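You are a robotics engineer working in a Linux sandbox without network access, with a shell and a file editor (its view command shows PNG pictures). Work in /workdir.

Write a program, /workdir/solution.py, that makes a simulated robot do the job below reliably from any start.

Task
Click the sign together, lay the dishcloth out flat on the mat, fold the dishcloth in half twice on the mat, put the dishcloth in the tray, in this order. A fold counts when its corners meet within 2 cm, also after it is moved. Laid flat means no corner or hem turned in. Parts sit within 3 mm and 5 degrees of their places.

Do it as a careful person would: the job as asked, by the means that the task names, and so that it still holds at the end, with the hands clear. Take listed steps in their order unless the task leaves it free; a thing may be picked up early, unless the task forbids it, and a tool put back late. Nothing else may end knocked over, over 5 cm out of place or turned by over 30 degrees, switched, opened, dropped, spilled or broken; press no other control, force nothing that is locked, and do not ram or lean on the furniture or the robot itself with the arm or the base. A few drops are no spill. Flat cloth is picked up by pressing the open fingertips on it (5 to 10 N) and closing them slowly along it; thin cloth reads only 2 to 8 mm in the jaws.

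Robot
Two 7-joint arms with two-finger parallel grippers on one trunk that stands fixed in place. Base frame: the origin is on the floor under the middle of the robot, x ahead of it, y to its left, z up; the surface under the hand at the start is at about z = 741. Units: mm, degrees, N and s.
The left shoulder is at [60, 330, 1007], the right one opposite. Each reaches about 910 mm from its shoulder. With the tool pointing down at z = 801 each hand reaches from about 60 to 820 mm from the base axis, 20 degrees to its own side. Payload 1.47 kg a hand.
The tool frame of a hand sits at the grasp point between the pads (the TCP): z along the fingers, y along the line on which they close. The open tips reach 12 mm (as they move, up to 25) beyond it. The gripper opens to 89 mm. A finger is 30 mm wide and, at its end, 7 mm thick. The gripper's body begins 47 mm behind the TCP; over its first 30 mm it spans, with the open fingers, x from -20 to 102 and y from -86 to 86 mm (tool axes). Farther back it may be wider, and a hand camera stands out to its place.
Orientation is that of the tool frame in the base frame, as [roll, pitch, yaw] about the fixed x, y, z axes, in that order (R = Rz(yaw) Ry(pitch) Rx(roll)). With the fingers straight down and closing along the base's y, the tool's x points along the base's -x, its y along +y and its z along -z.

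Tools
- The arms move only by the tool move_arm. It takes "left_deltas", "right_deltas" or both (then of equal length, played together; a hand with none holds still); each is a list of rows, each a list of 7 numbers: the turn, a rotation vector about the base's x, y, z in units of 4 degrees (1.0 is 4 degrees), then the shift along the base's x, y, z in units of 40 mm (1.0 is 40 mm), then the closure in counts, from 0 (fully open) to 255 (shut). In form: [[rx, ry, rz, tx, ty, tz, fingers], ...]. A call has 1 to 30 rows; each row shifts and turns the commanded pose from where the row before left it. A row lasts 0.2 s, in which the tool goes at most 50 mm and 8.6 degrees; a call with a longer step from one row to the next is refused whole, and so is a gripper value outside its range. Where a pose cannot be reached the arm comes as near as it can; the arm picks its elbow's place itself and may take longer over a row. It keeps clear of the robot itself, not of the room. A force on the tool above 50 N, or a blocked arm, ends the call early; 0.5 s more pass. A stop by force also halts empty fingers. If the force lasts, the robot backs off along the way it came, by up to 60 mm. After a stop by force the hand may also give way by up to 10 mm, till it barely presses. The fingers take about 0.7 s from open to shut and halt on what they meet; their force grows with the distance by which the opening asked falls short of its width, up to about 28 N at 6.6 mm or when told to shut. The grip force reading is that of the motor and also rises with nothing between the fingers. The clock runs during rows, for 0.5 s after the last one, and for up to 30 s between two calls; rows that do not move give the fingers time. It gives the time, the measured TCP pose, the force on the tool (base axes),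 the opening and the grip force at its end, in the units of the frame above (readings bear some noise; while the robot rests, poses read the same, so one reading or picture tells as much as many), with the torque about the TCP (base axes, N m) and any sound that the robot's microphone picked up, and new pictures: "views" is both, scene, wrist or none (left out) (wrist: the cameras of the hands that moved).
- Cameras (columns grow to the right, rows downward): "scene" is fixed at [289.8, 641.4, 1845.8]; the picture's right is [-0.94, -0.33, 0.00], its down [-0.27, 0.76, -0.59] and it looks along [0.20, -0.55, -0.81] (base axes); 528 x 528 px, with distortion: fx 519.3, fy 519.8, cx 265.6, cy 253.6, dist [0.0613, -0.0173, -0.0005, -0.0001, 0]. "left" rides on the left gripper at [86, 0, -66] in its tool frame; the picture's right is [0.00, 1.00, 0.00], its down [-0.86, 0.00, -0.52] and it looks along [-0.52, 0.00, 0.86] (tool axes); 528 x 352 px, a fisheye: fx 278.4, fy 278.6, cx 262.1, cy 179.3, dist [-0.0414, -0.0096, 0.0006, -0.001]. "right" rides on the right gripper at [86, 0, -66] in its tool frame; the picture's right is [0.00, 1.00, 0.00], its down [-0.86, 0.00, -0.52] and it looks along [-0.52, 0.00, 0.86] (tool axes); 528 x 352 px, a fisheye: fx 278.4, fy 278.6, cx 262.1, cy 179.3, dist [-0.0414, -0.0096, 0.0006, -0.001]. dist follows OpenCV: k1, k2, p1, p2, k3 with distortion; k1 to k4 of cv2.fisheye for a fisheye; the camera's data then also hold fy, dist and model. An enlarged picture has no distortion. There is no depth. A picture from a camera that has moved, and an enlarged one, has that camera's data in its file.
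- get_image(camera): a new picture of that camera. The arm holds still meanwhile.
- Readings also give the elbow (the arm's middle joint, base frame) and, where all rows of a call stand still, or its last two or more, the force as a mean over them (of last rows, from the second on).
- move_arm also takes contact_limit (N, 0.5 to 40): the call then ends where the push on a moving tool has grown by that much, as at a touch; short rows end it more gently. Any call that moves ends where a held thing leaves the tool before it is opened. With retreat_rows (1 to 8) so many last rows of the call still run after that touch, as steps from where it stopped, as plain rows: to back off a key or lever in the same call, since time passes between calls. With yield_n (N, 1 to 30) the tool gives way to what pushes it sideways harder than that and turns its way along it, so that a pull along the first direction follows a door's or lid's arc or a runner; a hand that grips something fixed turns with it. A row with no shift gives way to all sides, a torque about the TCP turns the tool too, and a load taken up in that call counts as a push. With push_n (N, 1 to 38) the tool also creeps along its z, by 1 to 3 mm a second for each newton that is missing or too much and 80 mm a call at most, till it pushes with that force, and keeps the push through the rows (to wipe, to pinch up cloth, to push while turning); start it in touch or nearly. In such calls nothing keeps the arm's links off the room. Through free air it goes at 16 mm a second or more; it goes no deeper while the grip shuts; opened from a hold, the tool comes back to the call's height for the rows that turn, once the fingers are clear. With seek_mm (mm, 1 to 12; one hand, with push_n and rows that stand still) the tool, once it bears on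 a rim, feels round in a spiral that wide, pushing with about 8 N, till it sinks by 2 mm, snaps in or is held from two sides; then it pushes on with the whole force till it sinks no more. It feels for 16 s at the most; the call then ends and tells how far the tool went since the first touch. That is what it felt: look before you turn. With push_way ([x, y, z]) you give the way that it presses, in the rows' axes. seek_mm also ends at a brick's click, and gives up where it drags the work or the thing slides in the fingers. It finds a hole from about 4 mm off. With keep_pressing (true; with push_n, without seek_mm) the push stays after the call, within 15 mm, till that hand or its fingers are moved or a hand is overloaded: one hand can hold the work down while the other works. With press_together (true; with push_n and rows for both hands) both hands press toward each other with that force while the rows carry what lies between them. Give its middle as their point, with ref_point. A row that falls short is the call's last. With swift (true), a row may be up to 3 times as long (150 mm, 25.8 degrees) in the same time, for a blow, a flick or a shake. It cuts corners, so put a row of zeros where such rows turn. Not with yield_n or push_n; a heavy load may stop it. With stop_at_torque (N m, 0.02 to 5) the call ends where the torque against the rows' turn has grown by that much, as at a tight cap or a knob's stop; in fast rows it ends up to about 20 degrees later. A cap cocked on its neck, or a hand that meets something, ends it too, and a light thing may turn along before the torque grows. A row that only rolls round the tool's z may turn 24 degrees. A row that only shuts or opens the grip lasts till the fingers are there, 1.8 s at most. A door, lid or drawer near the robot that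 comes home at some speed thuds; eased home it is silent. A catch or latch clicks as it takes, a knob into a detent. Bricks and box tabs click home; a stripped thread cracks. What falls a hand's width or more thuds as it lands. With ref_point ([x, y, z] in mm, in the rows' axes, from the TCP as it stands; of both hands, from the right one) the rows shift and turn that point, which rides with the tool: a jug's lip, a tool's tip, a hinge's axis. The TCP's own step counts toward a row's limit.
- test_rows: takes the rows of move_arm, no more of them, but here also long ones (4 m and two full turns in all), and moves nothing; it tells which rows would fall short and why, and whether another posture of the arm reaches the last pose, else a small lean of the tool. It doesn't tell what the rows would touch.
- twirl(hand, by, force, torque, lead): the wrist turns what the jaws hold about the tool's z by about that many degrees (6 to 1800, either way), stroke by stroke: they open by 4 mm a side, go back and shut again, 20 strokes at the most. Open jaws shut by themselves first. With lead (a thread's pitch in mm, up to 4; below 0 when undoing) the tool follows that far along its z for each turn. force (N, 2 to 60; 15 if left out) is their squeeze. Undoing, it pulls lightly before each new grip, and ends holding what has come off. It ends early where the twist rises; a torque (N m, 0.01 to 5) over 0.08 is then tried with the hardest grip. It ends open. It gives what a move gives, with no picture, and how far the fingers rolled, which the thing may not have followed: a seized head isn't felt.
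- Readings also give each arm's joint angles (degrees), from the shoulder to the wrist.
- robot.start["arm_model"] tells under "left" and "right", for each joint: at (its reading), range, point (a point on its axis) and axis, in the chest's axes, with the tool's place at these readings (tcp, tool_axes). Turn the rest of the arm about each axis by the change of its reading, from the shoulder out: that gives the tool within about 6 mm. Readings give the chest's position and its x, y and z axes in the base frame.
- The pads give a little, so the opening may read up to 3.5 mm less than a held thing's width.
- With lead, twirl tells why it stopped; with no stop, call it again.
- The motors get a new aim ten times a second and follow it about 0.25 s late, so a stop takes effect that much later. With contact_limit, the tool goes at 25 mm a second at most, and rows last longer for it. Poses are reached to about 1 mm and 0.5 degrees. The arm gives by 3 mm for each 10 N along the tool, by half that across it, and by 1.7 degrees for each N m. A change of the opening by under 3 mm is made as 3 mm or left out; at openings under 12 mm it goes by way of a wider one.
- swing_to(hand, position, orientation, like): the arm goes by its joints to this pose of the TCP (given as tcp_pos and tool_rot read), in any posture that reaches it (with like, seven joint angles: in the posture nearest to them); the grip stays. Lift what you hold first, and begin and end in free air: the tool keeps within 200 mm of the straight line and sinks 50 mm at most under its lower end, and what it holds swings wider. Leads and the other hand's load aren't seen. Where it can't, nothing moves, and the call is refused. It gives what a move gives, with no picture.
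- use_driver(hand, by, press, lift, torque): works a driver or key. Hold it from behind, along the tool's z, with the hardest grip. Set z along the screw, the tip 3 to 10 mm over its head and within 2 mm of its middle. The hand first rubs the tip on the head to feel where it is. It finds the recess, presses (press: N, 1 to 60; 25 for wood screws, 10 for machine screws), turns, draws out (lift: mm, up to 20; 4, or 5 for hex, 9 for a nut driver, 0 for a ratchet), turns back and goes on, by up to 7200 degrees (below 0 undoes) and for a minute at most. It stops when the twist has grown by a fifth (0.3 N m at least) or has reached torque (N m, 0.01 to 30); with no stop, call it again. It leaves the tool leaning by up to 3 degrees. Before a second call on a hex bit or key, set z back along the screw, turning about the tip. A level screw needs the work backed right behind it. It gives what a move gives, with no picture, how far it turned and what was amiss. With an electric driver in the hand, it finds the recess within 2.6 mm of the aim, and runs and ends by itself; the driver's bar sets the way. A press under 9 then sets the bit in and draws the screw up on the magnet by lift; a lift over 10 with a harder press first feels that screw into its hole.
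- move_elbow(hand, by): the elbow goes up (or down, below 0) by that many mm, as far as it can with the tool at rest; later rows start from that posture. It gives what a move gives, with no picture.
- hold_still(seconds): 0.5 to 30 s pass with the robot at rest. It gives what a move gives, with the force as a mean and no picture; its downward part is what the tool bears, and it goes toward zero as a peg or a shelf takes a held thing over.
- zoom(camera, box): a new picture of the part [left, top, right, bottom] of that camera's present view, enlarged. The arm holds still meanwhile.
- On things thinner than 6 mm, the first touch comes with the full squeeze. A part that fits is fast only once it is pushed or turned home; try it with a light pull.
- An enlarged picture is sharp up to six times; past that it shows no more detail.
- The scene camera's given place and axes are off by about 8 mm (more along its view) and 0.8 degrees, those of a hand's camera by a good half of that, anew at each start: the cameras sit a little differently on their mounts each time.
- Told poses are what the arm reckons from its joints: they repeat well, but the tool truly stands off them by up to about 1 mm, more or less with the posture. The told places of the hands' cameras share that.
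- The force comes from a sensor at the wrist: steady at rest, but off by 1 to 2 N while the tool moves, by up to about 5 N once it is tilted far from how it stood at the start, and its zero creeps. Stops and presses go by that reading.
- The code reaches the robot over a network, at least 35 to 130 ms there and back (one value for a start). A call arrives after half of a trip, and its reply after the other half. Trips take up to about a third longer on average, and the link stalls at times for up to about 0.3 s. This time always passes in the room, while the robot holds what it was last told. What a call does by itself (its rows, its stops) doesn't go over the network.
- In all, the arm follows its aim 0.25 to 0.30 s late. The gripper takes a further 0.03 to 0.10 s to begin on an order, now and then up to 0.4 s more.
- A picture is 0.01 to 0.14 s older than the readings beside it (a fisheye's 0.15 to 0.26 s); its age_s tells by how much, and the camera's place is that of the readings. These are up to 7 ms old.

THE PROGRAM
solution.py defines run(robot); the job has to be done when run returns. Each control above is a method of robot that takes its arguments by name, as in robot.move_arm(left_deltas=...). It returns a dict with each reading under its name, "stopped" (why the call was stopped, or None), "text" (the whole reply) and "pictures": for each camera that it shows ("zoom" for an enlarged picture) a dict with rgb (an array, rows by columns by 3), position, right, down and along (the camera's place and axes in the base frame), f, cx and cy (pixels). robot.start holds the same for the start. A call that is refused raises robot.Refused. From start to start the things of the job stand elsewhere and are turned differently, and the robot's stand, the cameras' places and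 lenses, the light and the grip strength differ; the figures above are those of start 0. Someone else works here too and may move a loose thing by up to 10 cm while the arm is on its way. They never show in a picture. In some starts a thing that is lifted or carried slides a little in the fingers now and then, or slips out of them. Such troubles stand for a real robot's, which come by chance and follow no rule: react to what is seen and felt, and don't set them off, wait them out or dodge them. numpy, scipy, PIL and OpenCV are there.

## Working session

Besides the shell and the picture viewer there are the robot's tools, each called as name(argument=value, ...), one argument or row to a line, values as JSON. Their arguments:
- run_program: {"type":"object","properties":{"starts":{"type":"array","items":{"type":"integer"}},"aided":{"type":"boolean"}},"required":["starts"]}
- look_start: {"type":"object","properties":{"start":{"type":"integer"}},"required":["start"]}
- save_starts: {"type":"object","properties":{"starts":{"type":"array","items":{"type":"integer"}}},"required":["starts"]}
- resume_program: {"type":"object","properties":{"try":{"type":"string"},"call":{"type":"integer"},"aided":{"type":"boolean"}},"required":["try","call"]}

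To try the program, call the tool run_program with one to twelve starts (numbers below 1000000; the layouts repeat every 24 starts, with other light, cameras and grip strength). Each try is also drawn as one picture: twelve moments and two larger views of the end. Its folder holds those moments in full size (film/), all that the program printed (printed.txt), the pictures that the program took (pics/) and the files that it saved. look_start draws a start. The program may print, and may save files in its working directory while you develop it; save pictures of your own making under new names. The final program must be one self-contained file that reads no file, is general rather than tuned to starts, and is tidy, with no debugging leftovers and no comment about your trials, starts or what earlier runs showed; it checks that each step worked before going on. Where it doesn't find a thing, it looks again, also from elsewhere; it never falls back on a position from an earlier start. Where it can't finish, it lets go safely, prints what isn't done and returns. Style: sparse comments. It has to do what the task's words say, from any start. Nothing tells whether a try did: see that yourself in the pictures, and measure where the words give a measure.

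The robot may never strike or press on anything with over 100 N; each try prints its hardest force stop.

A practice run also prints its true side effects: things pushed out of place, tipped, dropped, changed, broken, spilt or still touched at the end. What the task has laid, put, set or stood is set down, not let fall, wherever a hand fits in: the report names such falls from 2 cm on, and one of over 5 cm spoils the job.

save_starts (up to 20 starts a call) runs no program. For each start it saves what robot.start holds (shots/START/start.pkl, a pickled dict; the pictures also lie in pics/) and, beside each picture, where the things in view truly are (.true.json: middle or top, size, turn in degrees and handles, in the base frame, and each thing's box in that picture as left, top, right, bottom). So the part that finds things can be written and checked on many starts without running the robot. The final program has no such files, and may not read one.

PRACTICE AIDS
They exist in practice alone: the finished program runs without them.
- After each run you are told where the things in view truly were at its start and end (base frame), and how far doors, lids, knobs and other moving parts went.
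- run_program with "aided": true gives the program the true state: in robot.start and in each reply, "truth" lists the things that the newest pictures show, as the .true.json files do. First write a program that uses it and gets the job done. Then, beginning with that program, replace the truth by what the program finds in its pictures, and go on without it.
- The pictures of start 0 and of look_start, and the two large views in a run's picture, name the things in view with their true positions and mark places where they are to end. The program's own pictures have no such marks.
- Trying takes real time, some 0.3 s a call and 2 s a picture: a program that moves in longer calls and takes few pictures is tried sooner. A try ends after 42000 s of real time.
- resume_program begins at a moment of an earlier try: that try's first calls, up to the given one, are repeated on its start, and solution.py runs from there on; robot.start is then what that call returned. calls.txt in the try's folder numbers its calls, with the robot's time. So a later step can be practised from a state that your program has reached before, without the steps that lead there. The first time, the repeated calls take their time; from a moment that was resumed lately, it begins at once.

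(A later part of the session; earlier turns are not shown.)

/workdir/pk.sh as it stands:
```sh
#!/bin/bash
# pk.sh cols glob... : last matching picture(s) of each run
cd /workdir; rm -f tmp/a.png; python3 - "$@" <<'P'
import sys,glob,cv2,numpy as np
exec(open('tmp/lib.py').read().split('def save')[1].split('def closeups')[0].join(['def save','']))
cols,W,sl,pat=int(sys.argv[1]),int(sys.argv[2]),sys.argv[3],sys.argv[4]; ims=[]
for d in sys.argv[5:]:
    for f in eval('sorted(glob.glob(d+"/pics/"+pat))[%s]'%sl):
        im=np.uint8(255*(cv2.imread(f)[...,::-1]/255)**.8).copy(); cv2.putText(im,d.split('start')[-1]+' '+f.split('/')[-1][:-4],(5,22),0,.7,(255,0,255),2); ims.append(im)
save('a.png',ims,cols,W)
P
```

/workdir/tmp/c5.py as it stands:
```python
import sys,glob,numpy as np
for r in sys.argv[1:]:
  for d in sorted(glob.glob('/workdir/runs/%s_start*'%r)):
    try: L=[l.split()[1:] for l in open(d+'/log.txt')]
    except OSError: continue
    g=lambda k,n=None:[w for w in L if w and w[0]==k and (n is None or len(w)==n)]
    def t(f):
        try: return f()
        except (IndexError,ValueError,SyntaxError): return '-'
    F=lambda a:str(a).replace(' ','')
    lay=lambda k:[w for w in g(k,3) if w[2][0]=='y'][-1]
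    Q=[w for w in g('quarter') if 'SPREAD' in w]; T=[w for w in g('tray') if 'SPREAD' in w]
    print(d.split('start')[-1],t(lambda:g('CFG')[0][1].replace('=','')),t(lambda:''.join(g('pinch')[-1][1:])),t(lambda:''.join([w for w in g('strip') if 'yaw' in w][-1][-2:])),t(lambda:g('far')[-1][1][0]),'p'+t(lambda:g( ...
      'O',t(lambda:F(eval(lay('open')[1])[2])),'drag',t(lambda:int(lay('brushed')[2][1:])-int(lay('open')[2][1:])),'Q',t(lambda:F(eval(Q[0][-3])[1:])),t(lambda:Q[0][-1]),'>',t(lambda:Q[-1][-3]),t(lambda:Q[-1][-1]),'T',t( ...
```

run_program(
  starts=[72,75,76,77,79,80,82,85,86,87,94,95],
  aided=true,
)

```text
start 72: the program ran to its end; ended at 316 s after 180 calls; force stops 0; side effects: none; picture: runs/151_start72/film.png
truly, at the start (base frame, mm): card frame middle [678.0, -317.0, 769.0], turned -164.0 degrees; offer card middle [693.0, 149.0, 778.0], turned -87.0 degrees; header clip middle [689.0, 272.0, 755.0], turned 82.0 degrees; sign post middle [685.0, -209.0, 749.0], turned 176.0 degrees; sign post middle [670.0, -111.0, 749.0], turned 98.0 degrees; dishcloth middle [458.0, 253.0, 739.0], its own corners [[316.0, 462.0, 741.0], [273.0, 199.0, 674.0], [592.0, 52.0, 742.0], [691.0, 315.0, 741.0]], 100% lying open; mat top [490.0, -100.0, 741.0], turned -90.0 degrees; show tray top [545.0, -543.0, 744.0], turned -80.0 degrees
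truly, at the end (base frame, mm): card frame middle [678.0, -317.0, 769.0], turned -164.0 degrees; offer card middle [693.0, 149.0, 778.0], turned -87.0 degrees; header clip middle [689.0, 272.0, 755.0], turned 82.0 degrees; sign post middle [685.0, -211.0, 749.0], turned -94.0 degrees; sign post middle [670.0, -111.0, 749.0], turned 98.0 degrees; dishcloth middle [550.0, -522.0, 750.0], its own corners [[596.0, -423.0, 763.0], [571.0, -423.0, 774.0], [578.0, -418.0, 776.0], [580.0, -419.0, 771.0]], 27% lying open; mat top [490.0, -100.0, 741.0], turned -90.0 degrees; show tray top [545.0, -543.0, 744.0], turned -80.0 degrees; tray middle [545.0, -543.0, 771.0], turned -80.0 degrees

start 75: the program ran to its end; ended at 295 s after 164 calls; force stops 0; side effects: none; picture: runs/151_start75/film.png
truly, at the start (base frame, mm): card frame middle [620.0, -316.0, 769.0], turned -156.0 degrees; offer card middle [679.0, 106.0, 778.0], turned -88.0 degrees; header clip middle [637.0, 122.0, 755.0], turned -90.0 degrees; sign post middle [657.0, -143.0, 749.0], turned 165.0 degrees; sign post middle [663.0, -226.0, 749.0], turned -94.0 degrees; dishcloth middle [408.0, 213.0, 740.0], its own corners [[218.0, 345.0, 702.0], [217.0, 64.0, 725.0], [614.0, 87.0, 741.0], [593.0, 368.0, 741.0]], 100% lying open; mat top [440.0, -150.0, 741.0], turned -90.0 degrees; show tray top [544.0, -545.0, 744.0], turned -101.0 degrees; card block middle [677.0, 106.0, 750.0], turned -88.0 degrees; sign foot middle [665.0, -50.0, 752.0], turned -90.0 degrees; leaflet middle [838.0, -18.0, 873.0], turned -98.0 degrees
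truly, at the end (base frame, mm): card frame middle [620.0, -316.0, 769.0], turned -156.0 degrees; offer card middle [679.0, 106.0, 778.0], turned -88.0 degrees; header clip middle [637.0, 122.0, 755.0], turned -90.0 degrees; sign post middle [657.0, -143.0, 749.0], turned 165.0 degrees; sign post middle [663.0, -226.0, 749.0], turned -94.0 degrees; dishcloth middle [471.0, -515.0, 752.0], its own corners [[530.0, -428.0, 771.0], [527.0, -428.0, 768.0], [530.0, -424.0, 773.0], [532.0, -425.0, 769.0]], 26% lying open; mat top [440.0, -150.0, 741.0], turned -90.0 degrees; show tray top [544.0, -545.0, 744.0], turned -101.0 degrees; tray middle [544.0, -545.0, 771.0], turned -101.0 degrees

start 76: the program ran to its end; ended at 267 s after 149 calls; force stops 0; side effects: none; picture: runs/151_start76/film.png
truly, at the start (base frame, mm): card frame middle [619.0, -209.0, 769.0], turned 18.0 degrees; offer card middle [644.0, 78.0, 778.0], turned -92.0 degrees; header clip middle [706.0, 148.0, 755.0], turned 96.0 degrees; sign post middle [659.0, -328.0, 749.0], turned 115.0 degrees; sign post middle [742.0, -320.0, 749.0], turned -153.0 degrees; dishcloth middle [402.0, 270.0, 739.0], its own corners [[249.0, 472.0, 741.0], [223.0, 204.0, 671.0], [547.0, 77.0, 742.0], [631.0, 345.0, 741.0]], 100% lying open; mat top [440.0, -150.0, 741.0], turned -90.0 degrees; show tray top [490.0, -585.0, 744.0], turned -92.0 degrees
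truly, at the end (base frame, mm): card frame middle [619.0, -209.0, 769.0], turned 18.0 degrees; offer card middle [644.0, 78.0, 778.0], turned -92.0 degrees; header clip middle [706.0, 148.0, 755.0], turned 96.0 degrees; sign post middle [659.0, -328.0, 749.0], turned 115.0 degrees; sign post middle [742.0, -320.0, 749.0], turned -153.0 degrees; dishcloth middle [431.0, -566.0, 750.0], its own corners [[506.0, -482.0, 758.0], [507.0, -487.0, 750.0], [501.0, -475.0, 760.0], [503.0, -476.0, 758.0]], 27% lying open; mat top [440.0, -150.0, 741.0], turned -90.0 degrees; show tray top [490.0, -585.0, 744.0], turned -92.0 degrees; tray middle [490.0, -585.0, 771.0], turned -92.0 degrees

start 77: the program ran to its end; ended at 260 s after 148 calls; force stops 0; side effects: none; picture: runs/151_start77/film.png
truly, at the start (base frame, mm): card frame middle [683.0, -55.0, 768.0], turned -178.0 degrees; offer card middle [697.0, 162.0, 778.0], turned -103.0 degrees; header clip middle [634.0, 251.0, 755.0], turned 95.0 degrees; sign post middle [738.0, -223.0, 749.0], turned 125.0 degrees; sign post middle [677.0, -166.0, 749.0], turned -86.0 degrees; dishcloth middle [400.0, 307.0, 739.0], its own corners [[221.0, 406.0, 675.0], [227.0, 132.0, 738.0], [622.0, 213.0, 741.0], [561.0, 488.0, 741.0]], 100% lying open; mat top [440.0, -50.0, 741.0], turned -90.0 degrees; show tray top [524.0, -487.0, 744.0], turned -81.0 degrees; sign foot middle [665.0, 50.0, 752.0], turned -90.0 degrees; card block middle [696.0, 162.0, 750.0], turned -103.0 degrees; tray middle [524.0, -487.0, 771.0], turned -81.0 degrees
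truly, at the end (base frame, mm): card frame middle [683.0, -55.0, 768.0], turned -178.0 degrees; offer card middle [697.0, 162.0, 778.0], turned -103.0 degrees; header clip middle [634.0, 251.0, 755.0], turned 95.0 degrees; sign post middle [738.0, -223.0, 749.0], turned 125.0 degrees; sign post middle [677.0, -166.0, 749.0], turned -86.0 degrees; dishcloth middle [514.0, -477.0, 750.0], its own corners [[556.0, -373.0, 758.0], [543.0, -370.0, 766.0], [546.0, -369.0, 765.0], [549.0, -372.0, 759.0]], 27% lying open; mat top [440.0, -50.0, 741.0], turned -90.0 degrees; show tray top [524.0, -487.0, 744.0], turned -81.0 degrees; tray middle [524.0, -487.0, 771.0], turned -81.0 degrees

start 79: the program ran to its end; ended at 341 s after 195 calls; force stops 0; side effects: none; picture: runs/151_start79/film.png
truly, at the start (base frame, mm): card frame middle [712.0, -244.0, 768.0], turned 175.0 degrees; offer card middle [581.0, 219.0, 778.0], turned -60.0 degrees; header clip middle [592.0, 334.0, 755.0], turned -137.0 degrees; sign post middle [651.0, -147.0, 749.0], turned -98.0 degrees; sign post middle [597.0, -94.0, 749.0], turned 95.0 degrees; dishcloth middle [361.0, 337.0, 739.0], its own corners [[212.0, 542.0, 741.0], [173.0, 276.0, 679.0], [502.0, 141.0, 742.0], [592.0, 407.0, 741.0]], 100% lying open; mat top [390.0, -50.0, 741.0], turned -90.0 degrees; show tray top [499.0, -434.0, 744.0], turned -95.0 degrees; card block middle [579.0, 218.0, 750.0], turned -60.0 degrees; sign foot middle [615.0, 50.0, 752.0], turned -90.0 degrees; leaflet middle [812.0, 90.0, 873.0], turned -90.0 degrees
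truly, at the end (base frame, mm): card frame middle [712.0, -244.0, 768.0], turned 175.0 degrees; offer card middle [581.0, 219.0, 778.0], turned -60.0 degrees; header clip middle [585.0, 335.0, 755.0], turned -144.0 degrees; sign post middle [651.0, -147.0, 749.0], turned -98.0 degrees; sign post middle [597.0, -94.0, 749.0], turned 95.0 degrees; dishcloth middle [424.0, -411.0, 751.0], its own corners [[480.0, -320.0, 764.0], [467.0, -316.0, 774.0], [474.0, -315.0, 773.0], [476.0, -316.0, 769.0]], 26% lying open; mat top [390.0, -50.0, 741.0], turned -90.0 degrees; show tray top [499.0, -434.0, 744.0], turned -95.0 degrees; tray middle [499.0, -434.0, 771.0], turned -95.0 degrees
Trying again: the right hand did not arrive: out of reach.

start 80: the program ran to its end; ended at 352 s after 194 calls; force stops 0; side effects: none; picture: runs/151_start80/film.png
truly, at the start (base frame, mm): card frame middle [684.0, -127.0, 768.0], turned -114.0 degrees; offer card middle [679.0, 257.0, 778.0], turned -88.0 degrees; header clip middle [702.0, 403.0, 755.0], turned 6.0 degrees; sign post middle [610.0, 261.0, 749.0], turned -27.0 degrees; sign post middle [803.0, -183.0, 749.0], turned 130.0 degrees; dishcloth middle [409.0, 314.0, 740.0], its own corners [[273.0, 526.0, 741.0], [222.0, 265.0, 677.0], [545.0, 121.0, 742.0], [633.0, 347.0, 741.0]], 97% lying open; mat top [440.0, 0.0, 741.0], turned -90.0 degrees; show tray top [522.0, -421.0, 744.0], turned -87.0 degrees; card block middle [677.0, 256.0, 750.0], turned -88.0 degrees; sign foot middle [665.0, 100.0, 752.0], turned -90.0 degrees; tray middle [522.0, -421.0, 771.0], turned -87.0 degrees
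truly, at the end (base frame, mm): card frame middle [684.0, -127.0, 768.0], turned -114.0 degrees; offer card middle [679.0, 257.0, 778.0], turned -88.0 degrees; header clip middle [702.0, 403.0, 755.0], turned 6.0 degrees; sign post middle [610.0, 261.0, 749.0], turned -27.0 degrees; sign post middle [803.0, -183.0, 749.0], turned 130.0 degrees; dishcloth middle [463.0, -409.0, 750.0], its own corners [[522.0, -315.0, 758.0], [510.0, -310.0, 765.0], [517.0, -308.0, 764.0], [517.0, -310.0, 759.0]], 26% lying open; mat top [440.0, 0.0, 741.0], turned -90.0 degrees; show tray top [522.0, -421.0, 744.0], turned -87.0 degrees; tray middle [522.0, -421.0, 771.0], turned -87.0 degrees

start 82: the program ran to its end; ended at 254 s after 143 calls; force stops 0; side effects: none; picture: runs/151_start82/film.png
truly, at the start (base frame, mm): card frame middle [700.0, -240.0, 768.0], turned -79.0 degrees; offer card middle [743.0, 162.0, 778.0], turned -100.0 degrees; header clip middle [721.0, 269.0, 755.0], turned -3.0 degrees; sign post middle [676.0, -98.0, 750.0], turned -20.0 degrees; sign post middle [767.0, -70.0, 749.0], turned 109.0 degrees; dishcloth middle [461.0, 312.0, 740.0], its own corners [[267.0, 431.0, 698.0], [274.0, 153.0, 736.0], [673.0, 198.0, 741.0], [637.0, 477.0, 741.0]], 100% lying open; mat top [490.0, -50.0, 741.0], turned -90.0 degrees; show tray top [592.0, -472.0, 744.0], turned -91.0 degrees; sign foot middle [715.0, 50.0, 752.0], turned -90.0 degrees
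truly, at the end (base frame, mm): card frame middle [700.0, -240.0, 768.0], turned -79.0 degrees; offer card middle [743.0, 162.0, 778.0], turned -100.0 degrees; header clip middle [721.0, 269.0, 755.0], turned -3.0 degrees; sign post middle [676.0, -98.0, 750.0], turned -20.0 degrees; sign post middle [767.0, -70.0, 749.0], turned 109.0 degrees; dishcloth middle [515.0, -454.0, 751.0], its own corners [[583.0, -355.0, 771.0], [580.0, -359.0, 764.0], [576.0, -362.0, 758.0], [577.0, -367.0, 748.0]], 26% lying open; mat top [490.0, -50.0, 741.0], turned -90.0 degrees; show tray top [592.0, -472.0, 744.0], turned -91.0 degrees; tray middle [592.0, -472.0, 771.0], turned -91.0 degrees

start 85: the program ran to its end; ended at 269 s after 143 calls; force stops 0; side effects: none; picture: runs/151_start85/film.png
truly, at the start (base frame, mm): card frame middle [709.0, -202.0, 768.0], turned -128.0 degrees; offer card middle [615.0, 223.0, 778.0], turned -64.0 degrees; header clip middle [547.0, 405.0, 755.0], turned 57.0 degrees; sign post middle [599.0, -66.0, 775.0], turned -109.0 degrees; sign post middle [591.0, -142.0, 749.0], turned -141.0 degrees; dishcloth middle [373.0, 349.0, 742.0], its own corners [[222.0, 549.0, 741.0], [165.0, 282.0, 697.0], [521.0, 160.0, 742.0], [585.0, 426.0, 751.0]], 100% lying open; mat top [390.0, -50.0, 741.0], turned -90.0 degrees; show tray top [501.0, -437.0, 744.0], turned -84.0 degrees; card block middle [613.0, 223.0, 750.0], turned -64.0 degrees; sign foot middle [615.0, 50.0, 752.0], turned -90.0 degrees; tray middle [501.0, -437.0, 771.0], turned -84.0 degrees; leaflet middle [774.0, 87.0, 873.0], turned -91.0 degrees
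truly, at the end (base frame, mm): card frame middle [709.0, -202.0, 768.0], turned -128.0 degrees; offer card middle [615.0, 223.0, 778.0], turned -64.0 degrees; header clip middle [547.0, 405.0, 755.0], turned 57.0 degrees; sign post middle [599.0, -66.0, 775.0], turned -109.0 degrees; sign post middle [591.0, -142.0, 749.0], turned -141.0 degrees; dishcloth middle [437.0, -427.0, 750.0], its own corners [[488.0, -329.0, 759.0], [478.0, -327.0, 765.0], [484.0, -326.0, 764.0], [486.0, -327.0, 760.0]], 26% lying open; mat top [390.0, -50.0, 741.0], turned -90.0 degrees; show tray top [501.0, -437.0, 744.0], turned -84.0 degrees; tray middle [501.0, -437.0, 772.0], turned -84.0 degrees

start 86: the program ran to its end; ended at 293 s after 167 calls; force stops 0; side effects: none; picture: runs/151_start86/film.png
truly, at the start (base frame, mm): card frame middle [751.0, -263.0, 768.0], turned -141.0 degrees; offer card middle [763.0, 161.0, 778.0], turned -71.0 degrees; header clip middle [779.0, 326.0, 755.0], turned -79.0 degrees; sign post middle [690.0, 205.0, 749.0], turned -34.0 degrees; sign post middle [721.0, -60.0, 749.0], turned 54.0 degrees; dishcloth middle [510.0, 308.0, 739.0], its own corners [[378.0, 523.0, 741.0], [322.0, 264.0, 675.0], [637.0, 106.0, 742.0], [741.0, 358.0, 741.0]], 100% lying open; mat top [540.0, -50.0, 741.0], turned -90.0 degrees; show tray top [629.0, -493.0, 744.0], turned -84.0 degrees
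truly, at the end (base frame, mm): card frame middle [751.0, -263.0, 768.0], turned -141.0 degrees; offer card middle [763.0, 161.0, 778.0], turned -71.0 degrees; header clip middle [779.0, 326.0, 755.0], turned -79.0 degrees; sign post middle [690.0, 205.0, 749.0], turned -34.0 degrees; sign post middle [721.0, -60.0, 749.0], turned 54.0 degrees; dishcloth middle [556.0, -484.0, 751.0], its own corners [[610.0, -386.0, 762.0], [607.0, -388.0, 759.0], [611.0, -382.0, 762.0], [613.0, -386.0, 754.0]], 26% lying open; mat top [540.0, -50.0, 741.0], turned -90.0 degrees; show tray top [629.0, -493.0, 744.0], turned -84.0 degrees; tray middle [629.0, -493.0, 771.0], turned -84.0 degrees

start 87: the program ran to its end; ended at 308 s after 175 calls; force stops 0; side effects: none; picture: runs/151_start87/film.png
truly, at the start (base frame, mm): card frame middle [660.0, -177.0, 768.0], turned -77.0 degrees; offer card middle [705.0, 235.0, 778.0], turned -63.0 degrees; header clip middle [572.0, 276.0, 756.0], turned 88.0 degrees; sign post middle [616.0, 240.0, 749.0], turned 106.0 degrees; sign post middle [681.0, -8.0, 749.0], turned -111.0 degrees; dishcloth middle [481.0, 402.0, 741.0], its own corners [[234.0, 454.0, 741.0], [347.0, 196.0, 742.0], [717.0, 353.0, 741.0], [604.0, 610.0, 741.0]], 100% lying open; mat top [440.0, 0.0, 741.0], turned -90.0 degrees; show tray top [496.0, -448.0, 744.0], turned -103.0 degrees; card block middle [703.0, 235.0, 750.0], turned -63.0 degrees; sign foot middle [665.0, 100.0, 752.0], turned -90.0 degrees
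truly, at the end (base frame, mm): card frame middle [660.0, -177.0, 768.0], turned -77.0 degrees; offer card middle [705.0, 235.0, 778.0], turned -63.0 degrees; header clip middle [430.0, 87.0, 756.0], turned -158.0 degrees; sign post middle [616.0, 240.0, 749.0], turned 106.0 degrees; sign post middle [681.0, -8.0, 749.0], turned -111.0 degrees; dishcloth middle [462.0, 120.0, 754.0], its own corners [[536.0, 186.0, 750.0], [530.0, 194.0, 744.0], [523.0, 217.0, 743.0], [521.0, 210.0, 742.0]], 25% lying open; mat top [440.0, 0.0, 741.0], turned -90.0 degrees; show tray top [496.0, -448.0, 744.0], turned -103.0 degrees; sign foot middle [665.0, 100.0, 752.0], turned -90.0 degrees
Trying again: stopped in row 4 (right hand): the held thing left the tool; the commanded pose is now the measured one.
Trying again: the second fold is not neat.
Trying again: the second fold is not neat.
FAILED it failed three times

start 94: the program ran to its end; ended at 267 s after 145 calls; force stops 0; side effects: none; picture: runs/151_start94/film.png
truly, at the start (base frame, mm): card frame middle [702.0, -204.0, 768.0], turned -170.0 degrees; offer card middle [639.0, 302.0, 778.0], turned -62.0 degrees; header clip middle [679.0, 409.0, 755.0], turned 107.0 degrees; sign post middle [761.0, -99.0, 749.0], turned -139.0 degrees; sign post middle [645.0, -81.0, 749.0], turned -127.0 degrees; dishcloth middle [405.0, 338.0, 739.0], its own corners [[227.0, 515.0, 731.0], [223.0, 237.0, 686.0], [576.0, 168.0, 742.0], [620.0, 446.0, 741.0]], 100% lying open; mat top [440.0, 0.0, 741.0], turned -90.0 degrees; show tray top [540.0, -423.0, 744.0], turned -98.0 degrees; card block middle [637.0, 301.0, 750.0], turned -62.0 degrees; tray middle [540.0, -423.0, 771.0], turned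 -98.0 degrees; sign foot middle [665.0, 100.0, 752.0], turned -90.0 degrees
truly, at the end (base frame, mm): card frame middle [702.0, -204.0, 768.0], turned -170.0 degrees; offer card middle [639.0, 302.0, 778.0], turned -62.0 degrees; header clip middle [679.0, 409.0, 755.0], turned 107.0 degrees; sign post middle [761.0, -99.0, 749.0], turned -139.0 degrees; sign post middle [645.0, -81.0, 749.0], turned -127.0 degrees; dishcloth middle [470.0, -398.0, 751.0], its own corners [[534.0, -310.0, 764.0], [525.0, -307.0, 766.0], [538.0, -307.0, 766.0], [541.0, -311.0, 759.0]], 26% lying open; mat top [440.0, 0.0, 741.0], turned -90.0 degrees; show tray top [540.0, -423.0, 744.0], turned -98.0 degrees; tray middle [540.0, -423.0, 771.0], turned -98.0 degrees

start 95: the program ran to its end; ended at 281 s after 159 calls; force stops 0; side effects: none; picture: runs/151_start95/film.png
truly, at the start (base frame, mm): card frame middle [769.0, -265.0, 768.0], turned -172.0 degrees; offer card middle [757.0, 193.0, 778.0], turned -61.0 degrees; header clip middle [639.0, 404.0, 755.0], turned -21.0 degrees; sign post middle [698.0, -104.0, 749.0], turned 169.0 degrees; sign post middle [768.0, 85.0, 749.0], turned 62.0 degrees; dishcloth middle [460.0, 263.0, 740.0], its own corners [[267.0, 393.0, 703.0], [269.0, 113.0, 731.0], [666.0, 141.0, 741.0], [633.0, 399.0, 772.0]], 100% lying open; mat top [490.0, -50.0, 741.0], turned -90.0 degrees; show tray top [537.0, -486.0, 744.0], turned -103.0 degrees; tray middle [537.0, -486.0, 771.0], turned -103.0 degrees; card block middle [756.0, 192.0, 750.0], turned -61.0 degrees; sign foot middle [715.0, 50.0, 752.0], turned -90.0 degrees
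truly, at the end (base frame, mm): card frame middle [769.0, -265.0, 768.0], turned -172.0 degrees; offer card middle [757.0, 193.0, 778.0], turned -61.0 degrees; header clip middle [639.0, 404.0, 755.0], turned -21.0 degrees; sign post middle [698.0, -104.0, 749.0], turned 169.0 degrees; sign post middle [768.0, 85.0, 749.0], turned 62.0 degrees; dishcloth middle [464.0, -456.0, 751.0], its own corners [[534.0, -373.0, 764.0], [526.0, -369.0, 767.0], [537.0, -369.0, 767.0], [538.0, -371.0, 763.0]], 26% lying open; mat top [490.0, -50.0, 741.0], turned -90.0 degrees; show tray top [537.0, -486.0, 744.0], turned -103.0 degrees; tray middle [537.0, -486.0, 771.0], turned -103.0 degrees
```

```bash
cd /workdir; python3 tmp/c5.py 151; grep -h FAILED runs/151_*/log.txt
```

```text
72 snap1,iron7 [2.4,2.4] [2,-3][5,-4] r p0 sc 8/6 4/3 O [13,-19,18] drag 1 Q [[9,-2,1],[15,-6,13]] 21 > [[2,-3,-2],[10,-2,1],[11,-7,9]] 16 T [[-2,-2,-5],[8,-3,-2],[-16,-10,-13]] 27 m0.93
75 snap1,hd15 [4.0,2.3] [-1,-5][6,-8] r p24 sc 6/6 4/4 O [6,-14,20] drag 5 Q [[4,1,2],[6,1,14]] 17 > [[0,-5,-1],[3,-1,2],[5,2,9]] 13 T [[-2,-1,-4],[3,-4,-5],[0,-4,-2]] 7 m0.87
76 snap1,hd15 [3.3,2.3] [-2,-2][5,-8] r p1 sc 7/6 6/5 O [7,-5,15] drag 1 Q [[1,-1,2],[9,8,9]] 17 > [[-1,-2,-1],[1,-1,2],[8,8,7]] 16 T [[-2,-1,-2],[-7,-11,-10],[-6,-6,-2]] 17 m0.97
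77 snap1,d110 [2.4,3.1] [0,-5][2,-7] r p0 sc 7/6 3/3 O [4,-8,17] drag 2 Q [[1,0,2],[9,11,8]] 20 > [[0,-5,-1],[1,0,2],[6,10,7]] 18 T [[-2,-4,-6],[3,0,1],[-8,-7,-7]] 16 m0.91
79 snap1,iron7 [2.4,2.4] [-2,-2][6,-5] r p24 sc 8/6 7/4 O [10,-8,14] drag 0 Q [[5,-1,3],[10,-7,11]] 17 > [[-1,-2,-1],[6,-1,2],[6,-4,7]] 11 T [[-2,-1,-4],[7,0,1],[-5,-6,-9]] 17 m0.89
80 snap1,hd15 [2.4,4.0] [-1,-5][5,-7] r p0 sc 6/5 3/3 O [7,-36,31] drag 30 Q [[2,0,2],[15,-4,14]] 22 > [[0,-5,-1],[2,0,3],[1,-3,5]] 7 T [[0,-2,-5],[7,-1,1],[-4,-7,-6]] 15 m0.90
82 snap1,d110 [2.4,3.9] [0,-4][3,-6] r p0 sc 6/6 7/4 O [6,-3,16] drag 3 Q [[3,6,1],[8,13,10]] 22 > [[2,-4,-1],[2,6,1],[6,14,8]] 20 T [[-1,-5,-10],[-4,3,6],[-7,7,13]] 27 m0.88
85 snap1,d110 [5.2,2.3] [-1,-4][4,-8] r p15 sc 8/6 4/4 O [11,-5,17] drag 0 Q [[7,4,3],[11,-1,12]] 18 > [[-2,-5,-1],[6,3,1],[8,1,9]] 15 T [[-2,-1,-4],[6,0,1],[-3,-4,-5]] 12 m0.89
86 snap1,iron7 [2.5,2.5] [2,-7][5,-6] r p0 sc 7/6 4/4 O [10,-7,16] drag 3 Q [[3,0,2],[10,7,8]] 18 > [[2,-7,-1],[3,-1,2],[2,2,6]] 11 T [[-2,-4,-8],[5,-6,-3],[1,-4,0]] 9 m0.90
87 snap1,hd15 [2.6,2.6] [3,-7][4,-7] l p0 sc 9/7 O [4,-9,17] drag 24 Q [[0,-4,2],[4,-3,12]] 14 > [[3,-7,-1],[-5,-24,1],[-10,-32,7]] 34 T - - -
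94 snap1,d110 [2.3,4.7] [-1,-5][5,-7] r p0 sc 8/6 5/4 O [18,3,11] drag 3 Q [[7,4,2],[13,10,4]] 22 > [[-1,-5,-1],[7,5,2],[10,10,5]] 19 T [[-3,-4,-7],[13,0,0],[4,-3,-2]] 18 m0.93
95 snap1,iron7 [2.5,2.5] [-1,-6][6,-7] r p2 sc 8/6 3/3 O [9,-10,14] drag 1 Q [[4,-3,2],[13,7,10]] 21 > [[-1,-6,-1],[3,-3,2],[2,1,7]] 11 T [[-1,-2,-4],[11,0,0],[3,-4,-3]] 13 m0.86
#121 FAILED the right hand did not arrive: out of reach < move iron pat into_tray persist
#136 FAILED stopped in row 4 (right hand): the held thing left the tool; the commanded pose is now the measured one < together scoop put_away into_tray persist
#157 FAILED the second fold is not neat < into_tray persist do_cloth run <module>
#174 FAILED the second fold is not neat < into_tray persist do_cloth run <module>
```

```bash
cd /workdir
for s in 72 79 77 80 86 95; do echo $s $(grep -E "^#[0-9]+ (s|c|way) " runs/151_start$s/log.txt | cut -d' ' -f2-); done; ./pk.sh 6 1800 "-3:" "*_zoom.png" runs/151_start72 runs/151_start79 runs/151_start76 runs/151_start86
```

```text
72 way 17.4 [-0.03 0.21 -0.98] heading -81 s [[2,-3,-2],[9,-3,1],[10,-9,10]] y205 c [[-2,-1,-5],[8,-4,-2],[-17,-8,-13]] y-320
79 way 14.1 [-0.02 0.21 -0.98] heading -85 s [[-2,-2,-1],[6,-2,2],[-1,-13,8]] y200 c [[-2,-1,-4],[7,-1,1],[-6,-5,-9]] y-267
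77 way 17.4 [-0.03 0.21 -0.98] heading -81 s [[0,-5,-2],[0,-1,1],[-3,-2,7]] y206 c [[-2,-4,-6],[4,-1,1],[-9,-8,-7]] y-321
80 way 17.5 [-0.01 0.21 -0.98] heading -88 s [[0,-5,-1],[2,0,3],[-1,-5,7]] y255 c [[0,-2,-5],[7,-1,0],[-4,-8,-6]] y-310
86 way 17.4 [-0.02 0.21 -0.98] heading -84 s [[2,-6,-1],[2,-2,2],[1,1,7]] y207 c [[-1,-4,-8],[5,-5,-3],[2,-4,0]] y-334
95 way 17.3 [ 0.02 0.21 -0.98] heading -95 s [[-1,-6,-1],[3,-3,2],[2,-5,8]] y201 c [[-1,-2,-4],[11,0,0],[3,-4,-3]] y-321
```

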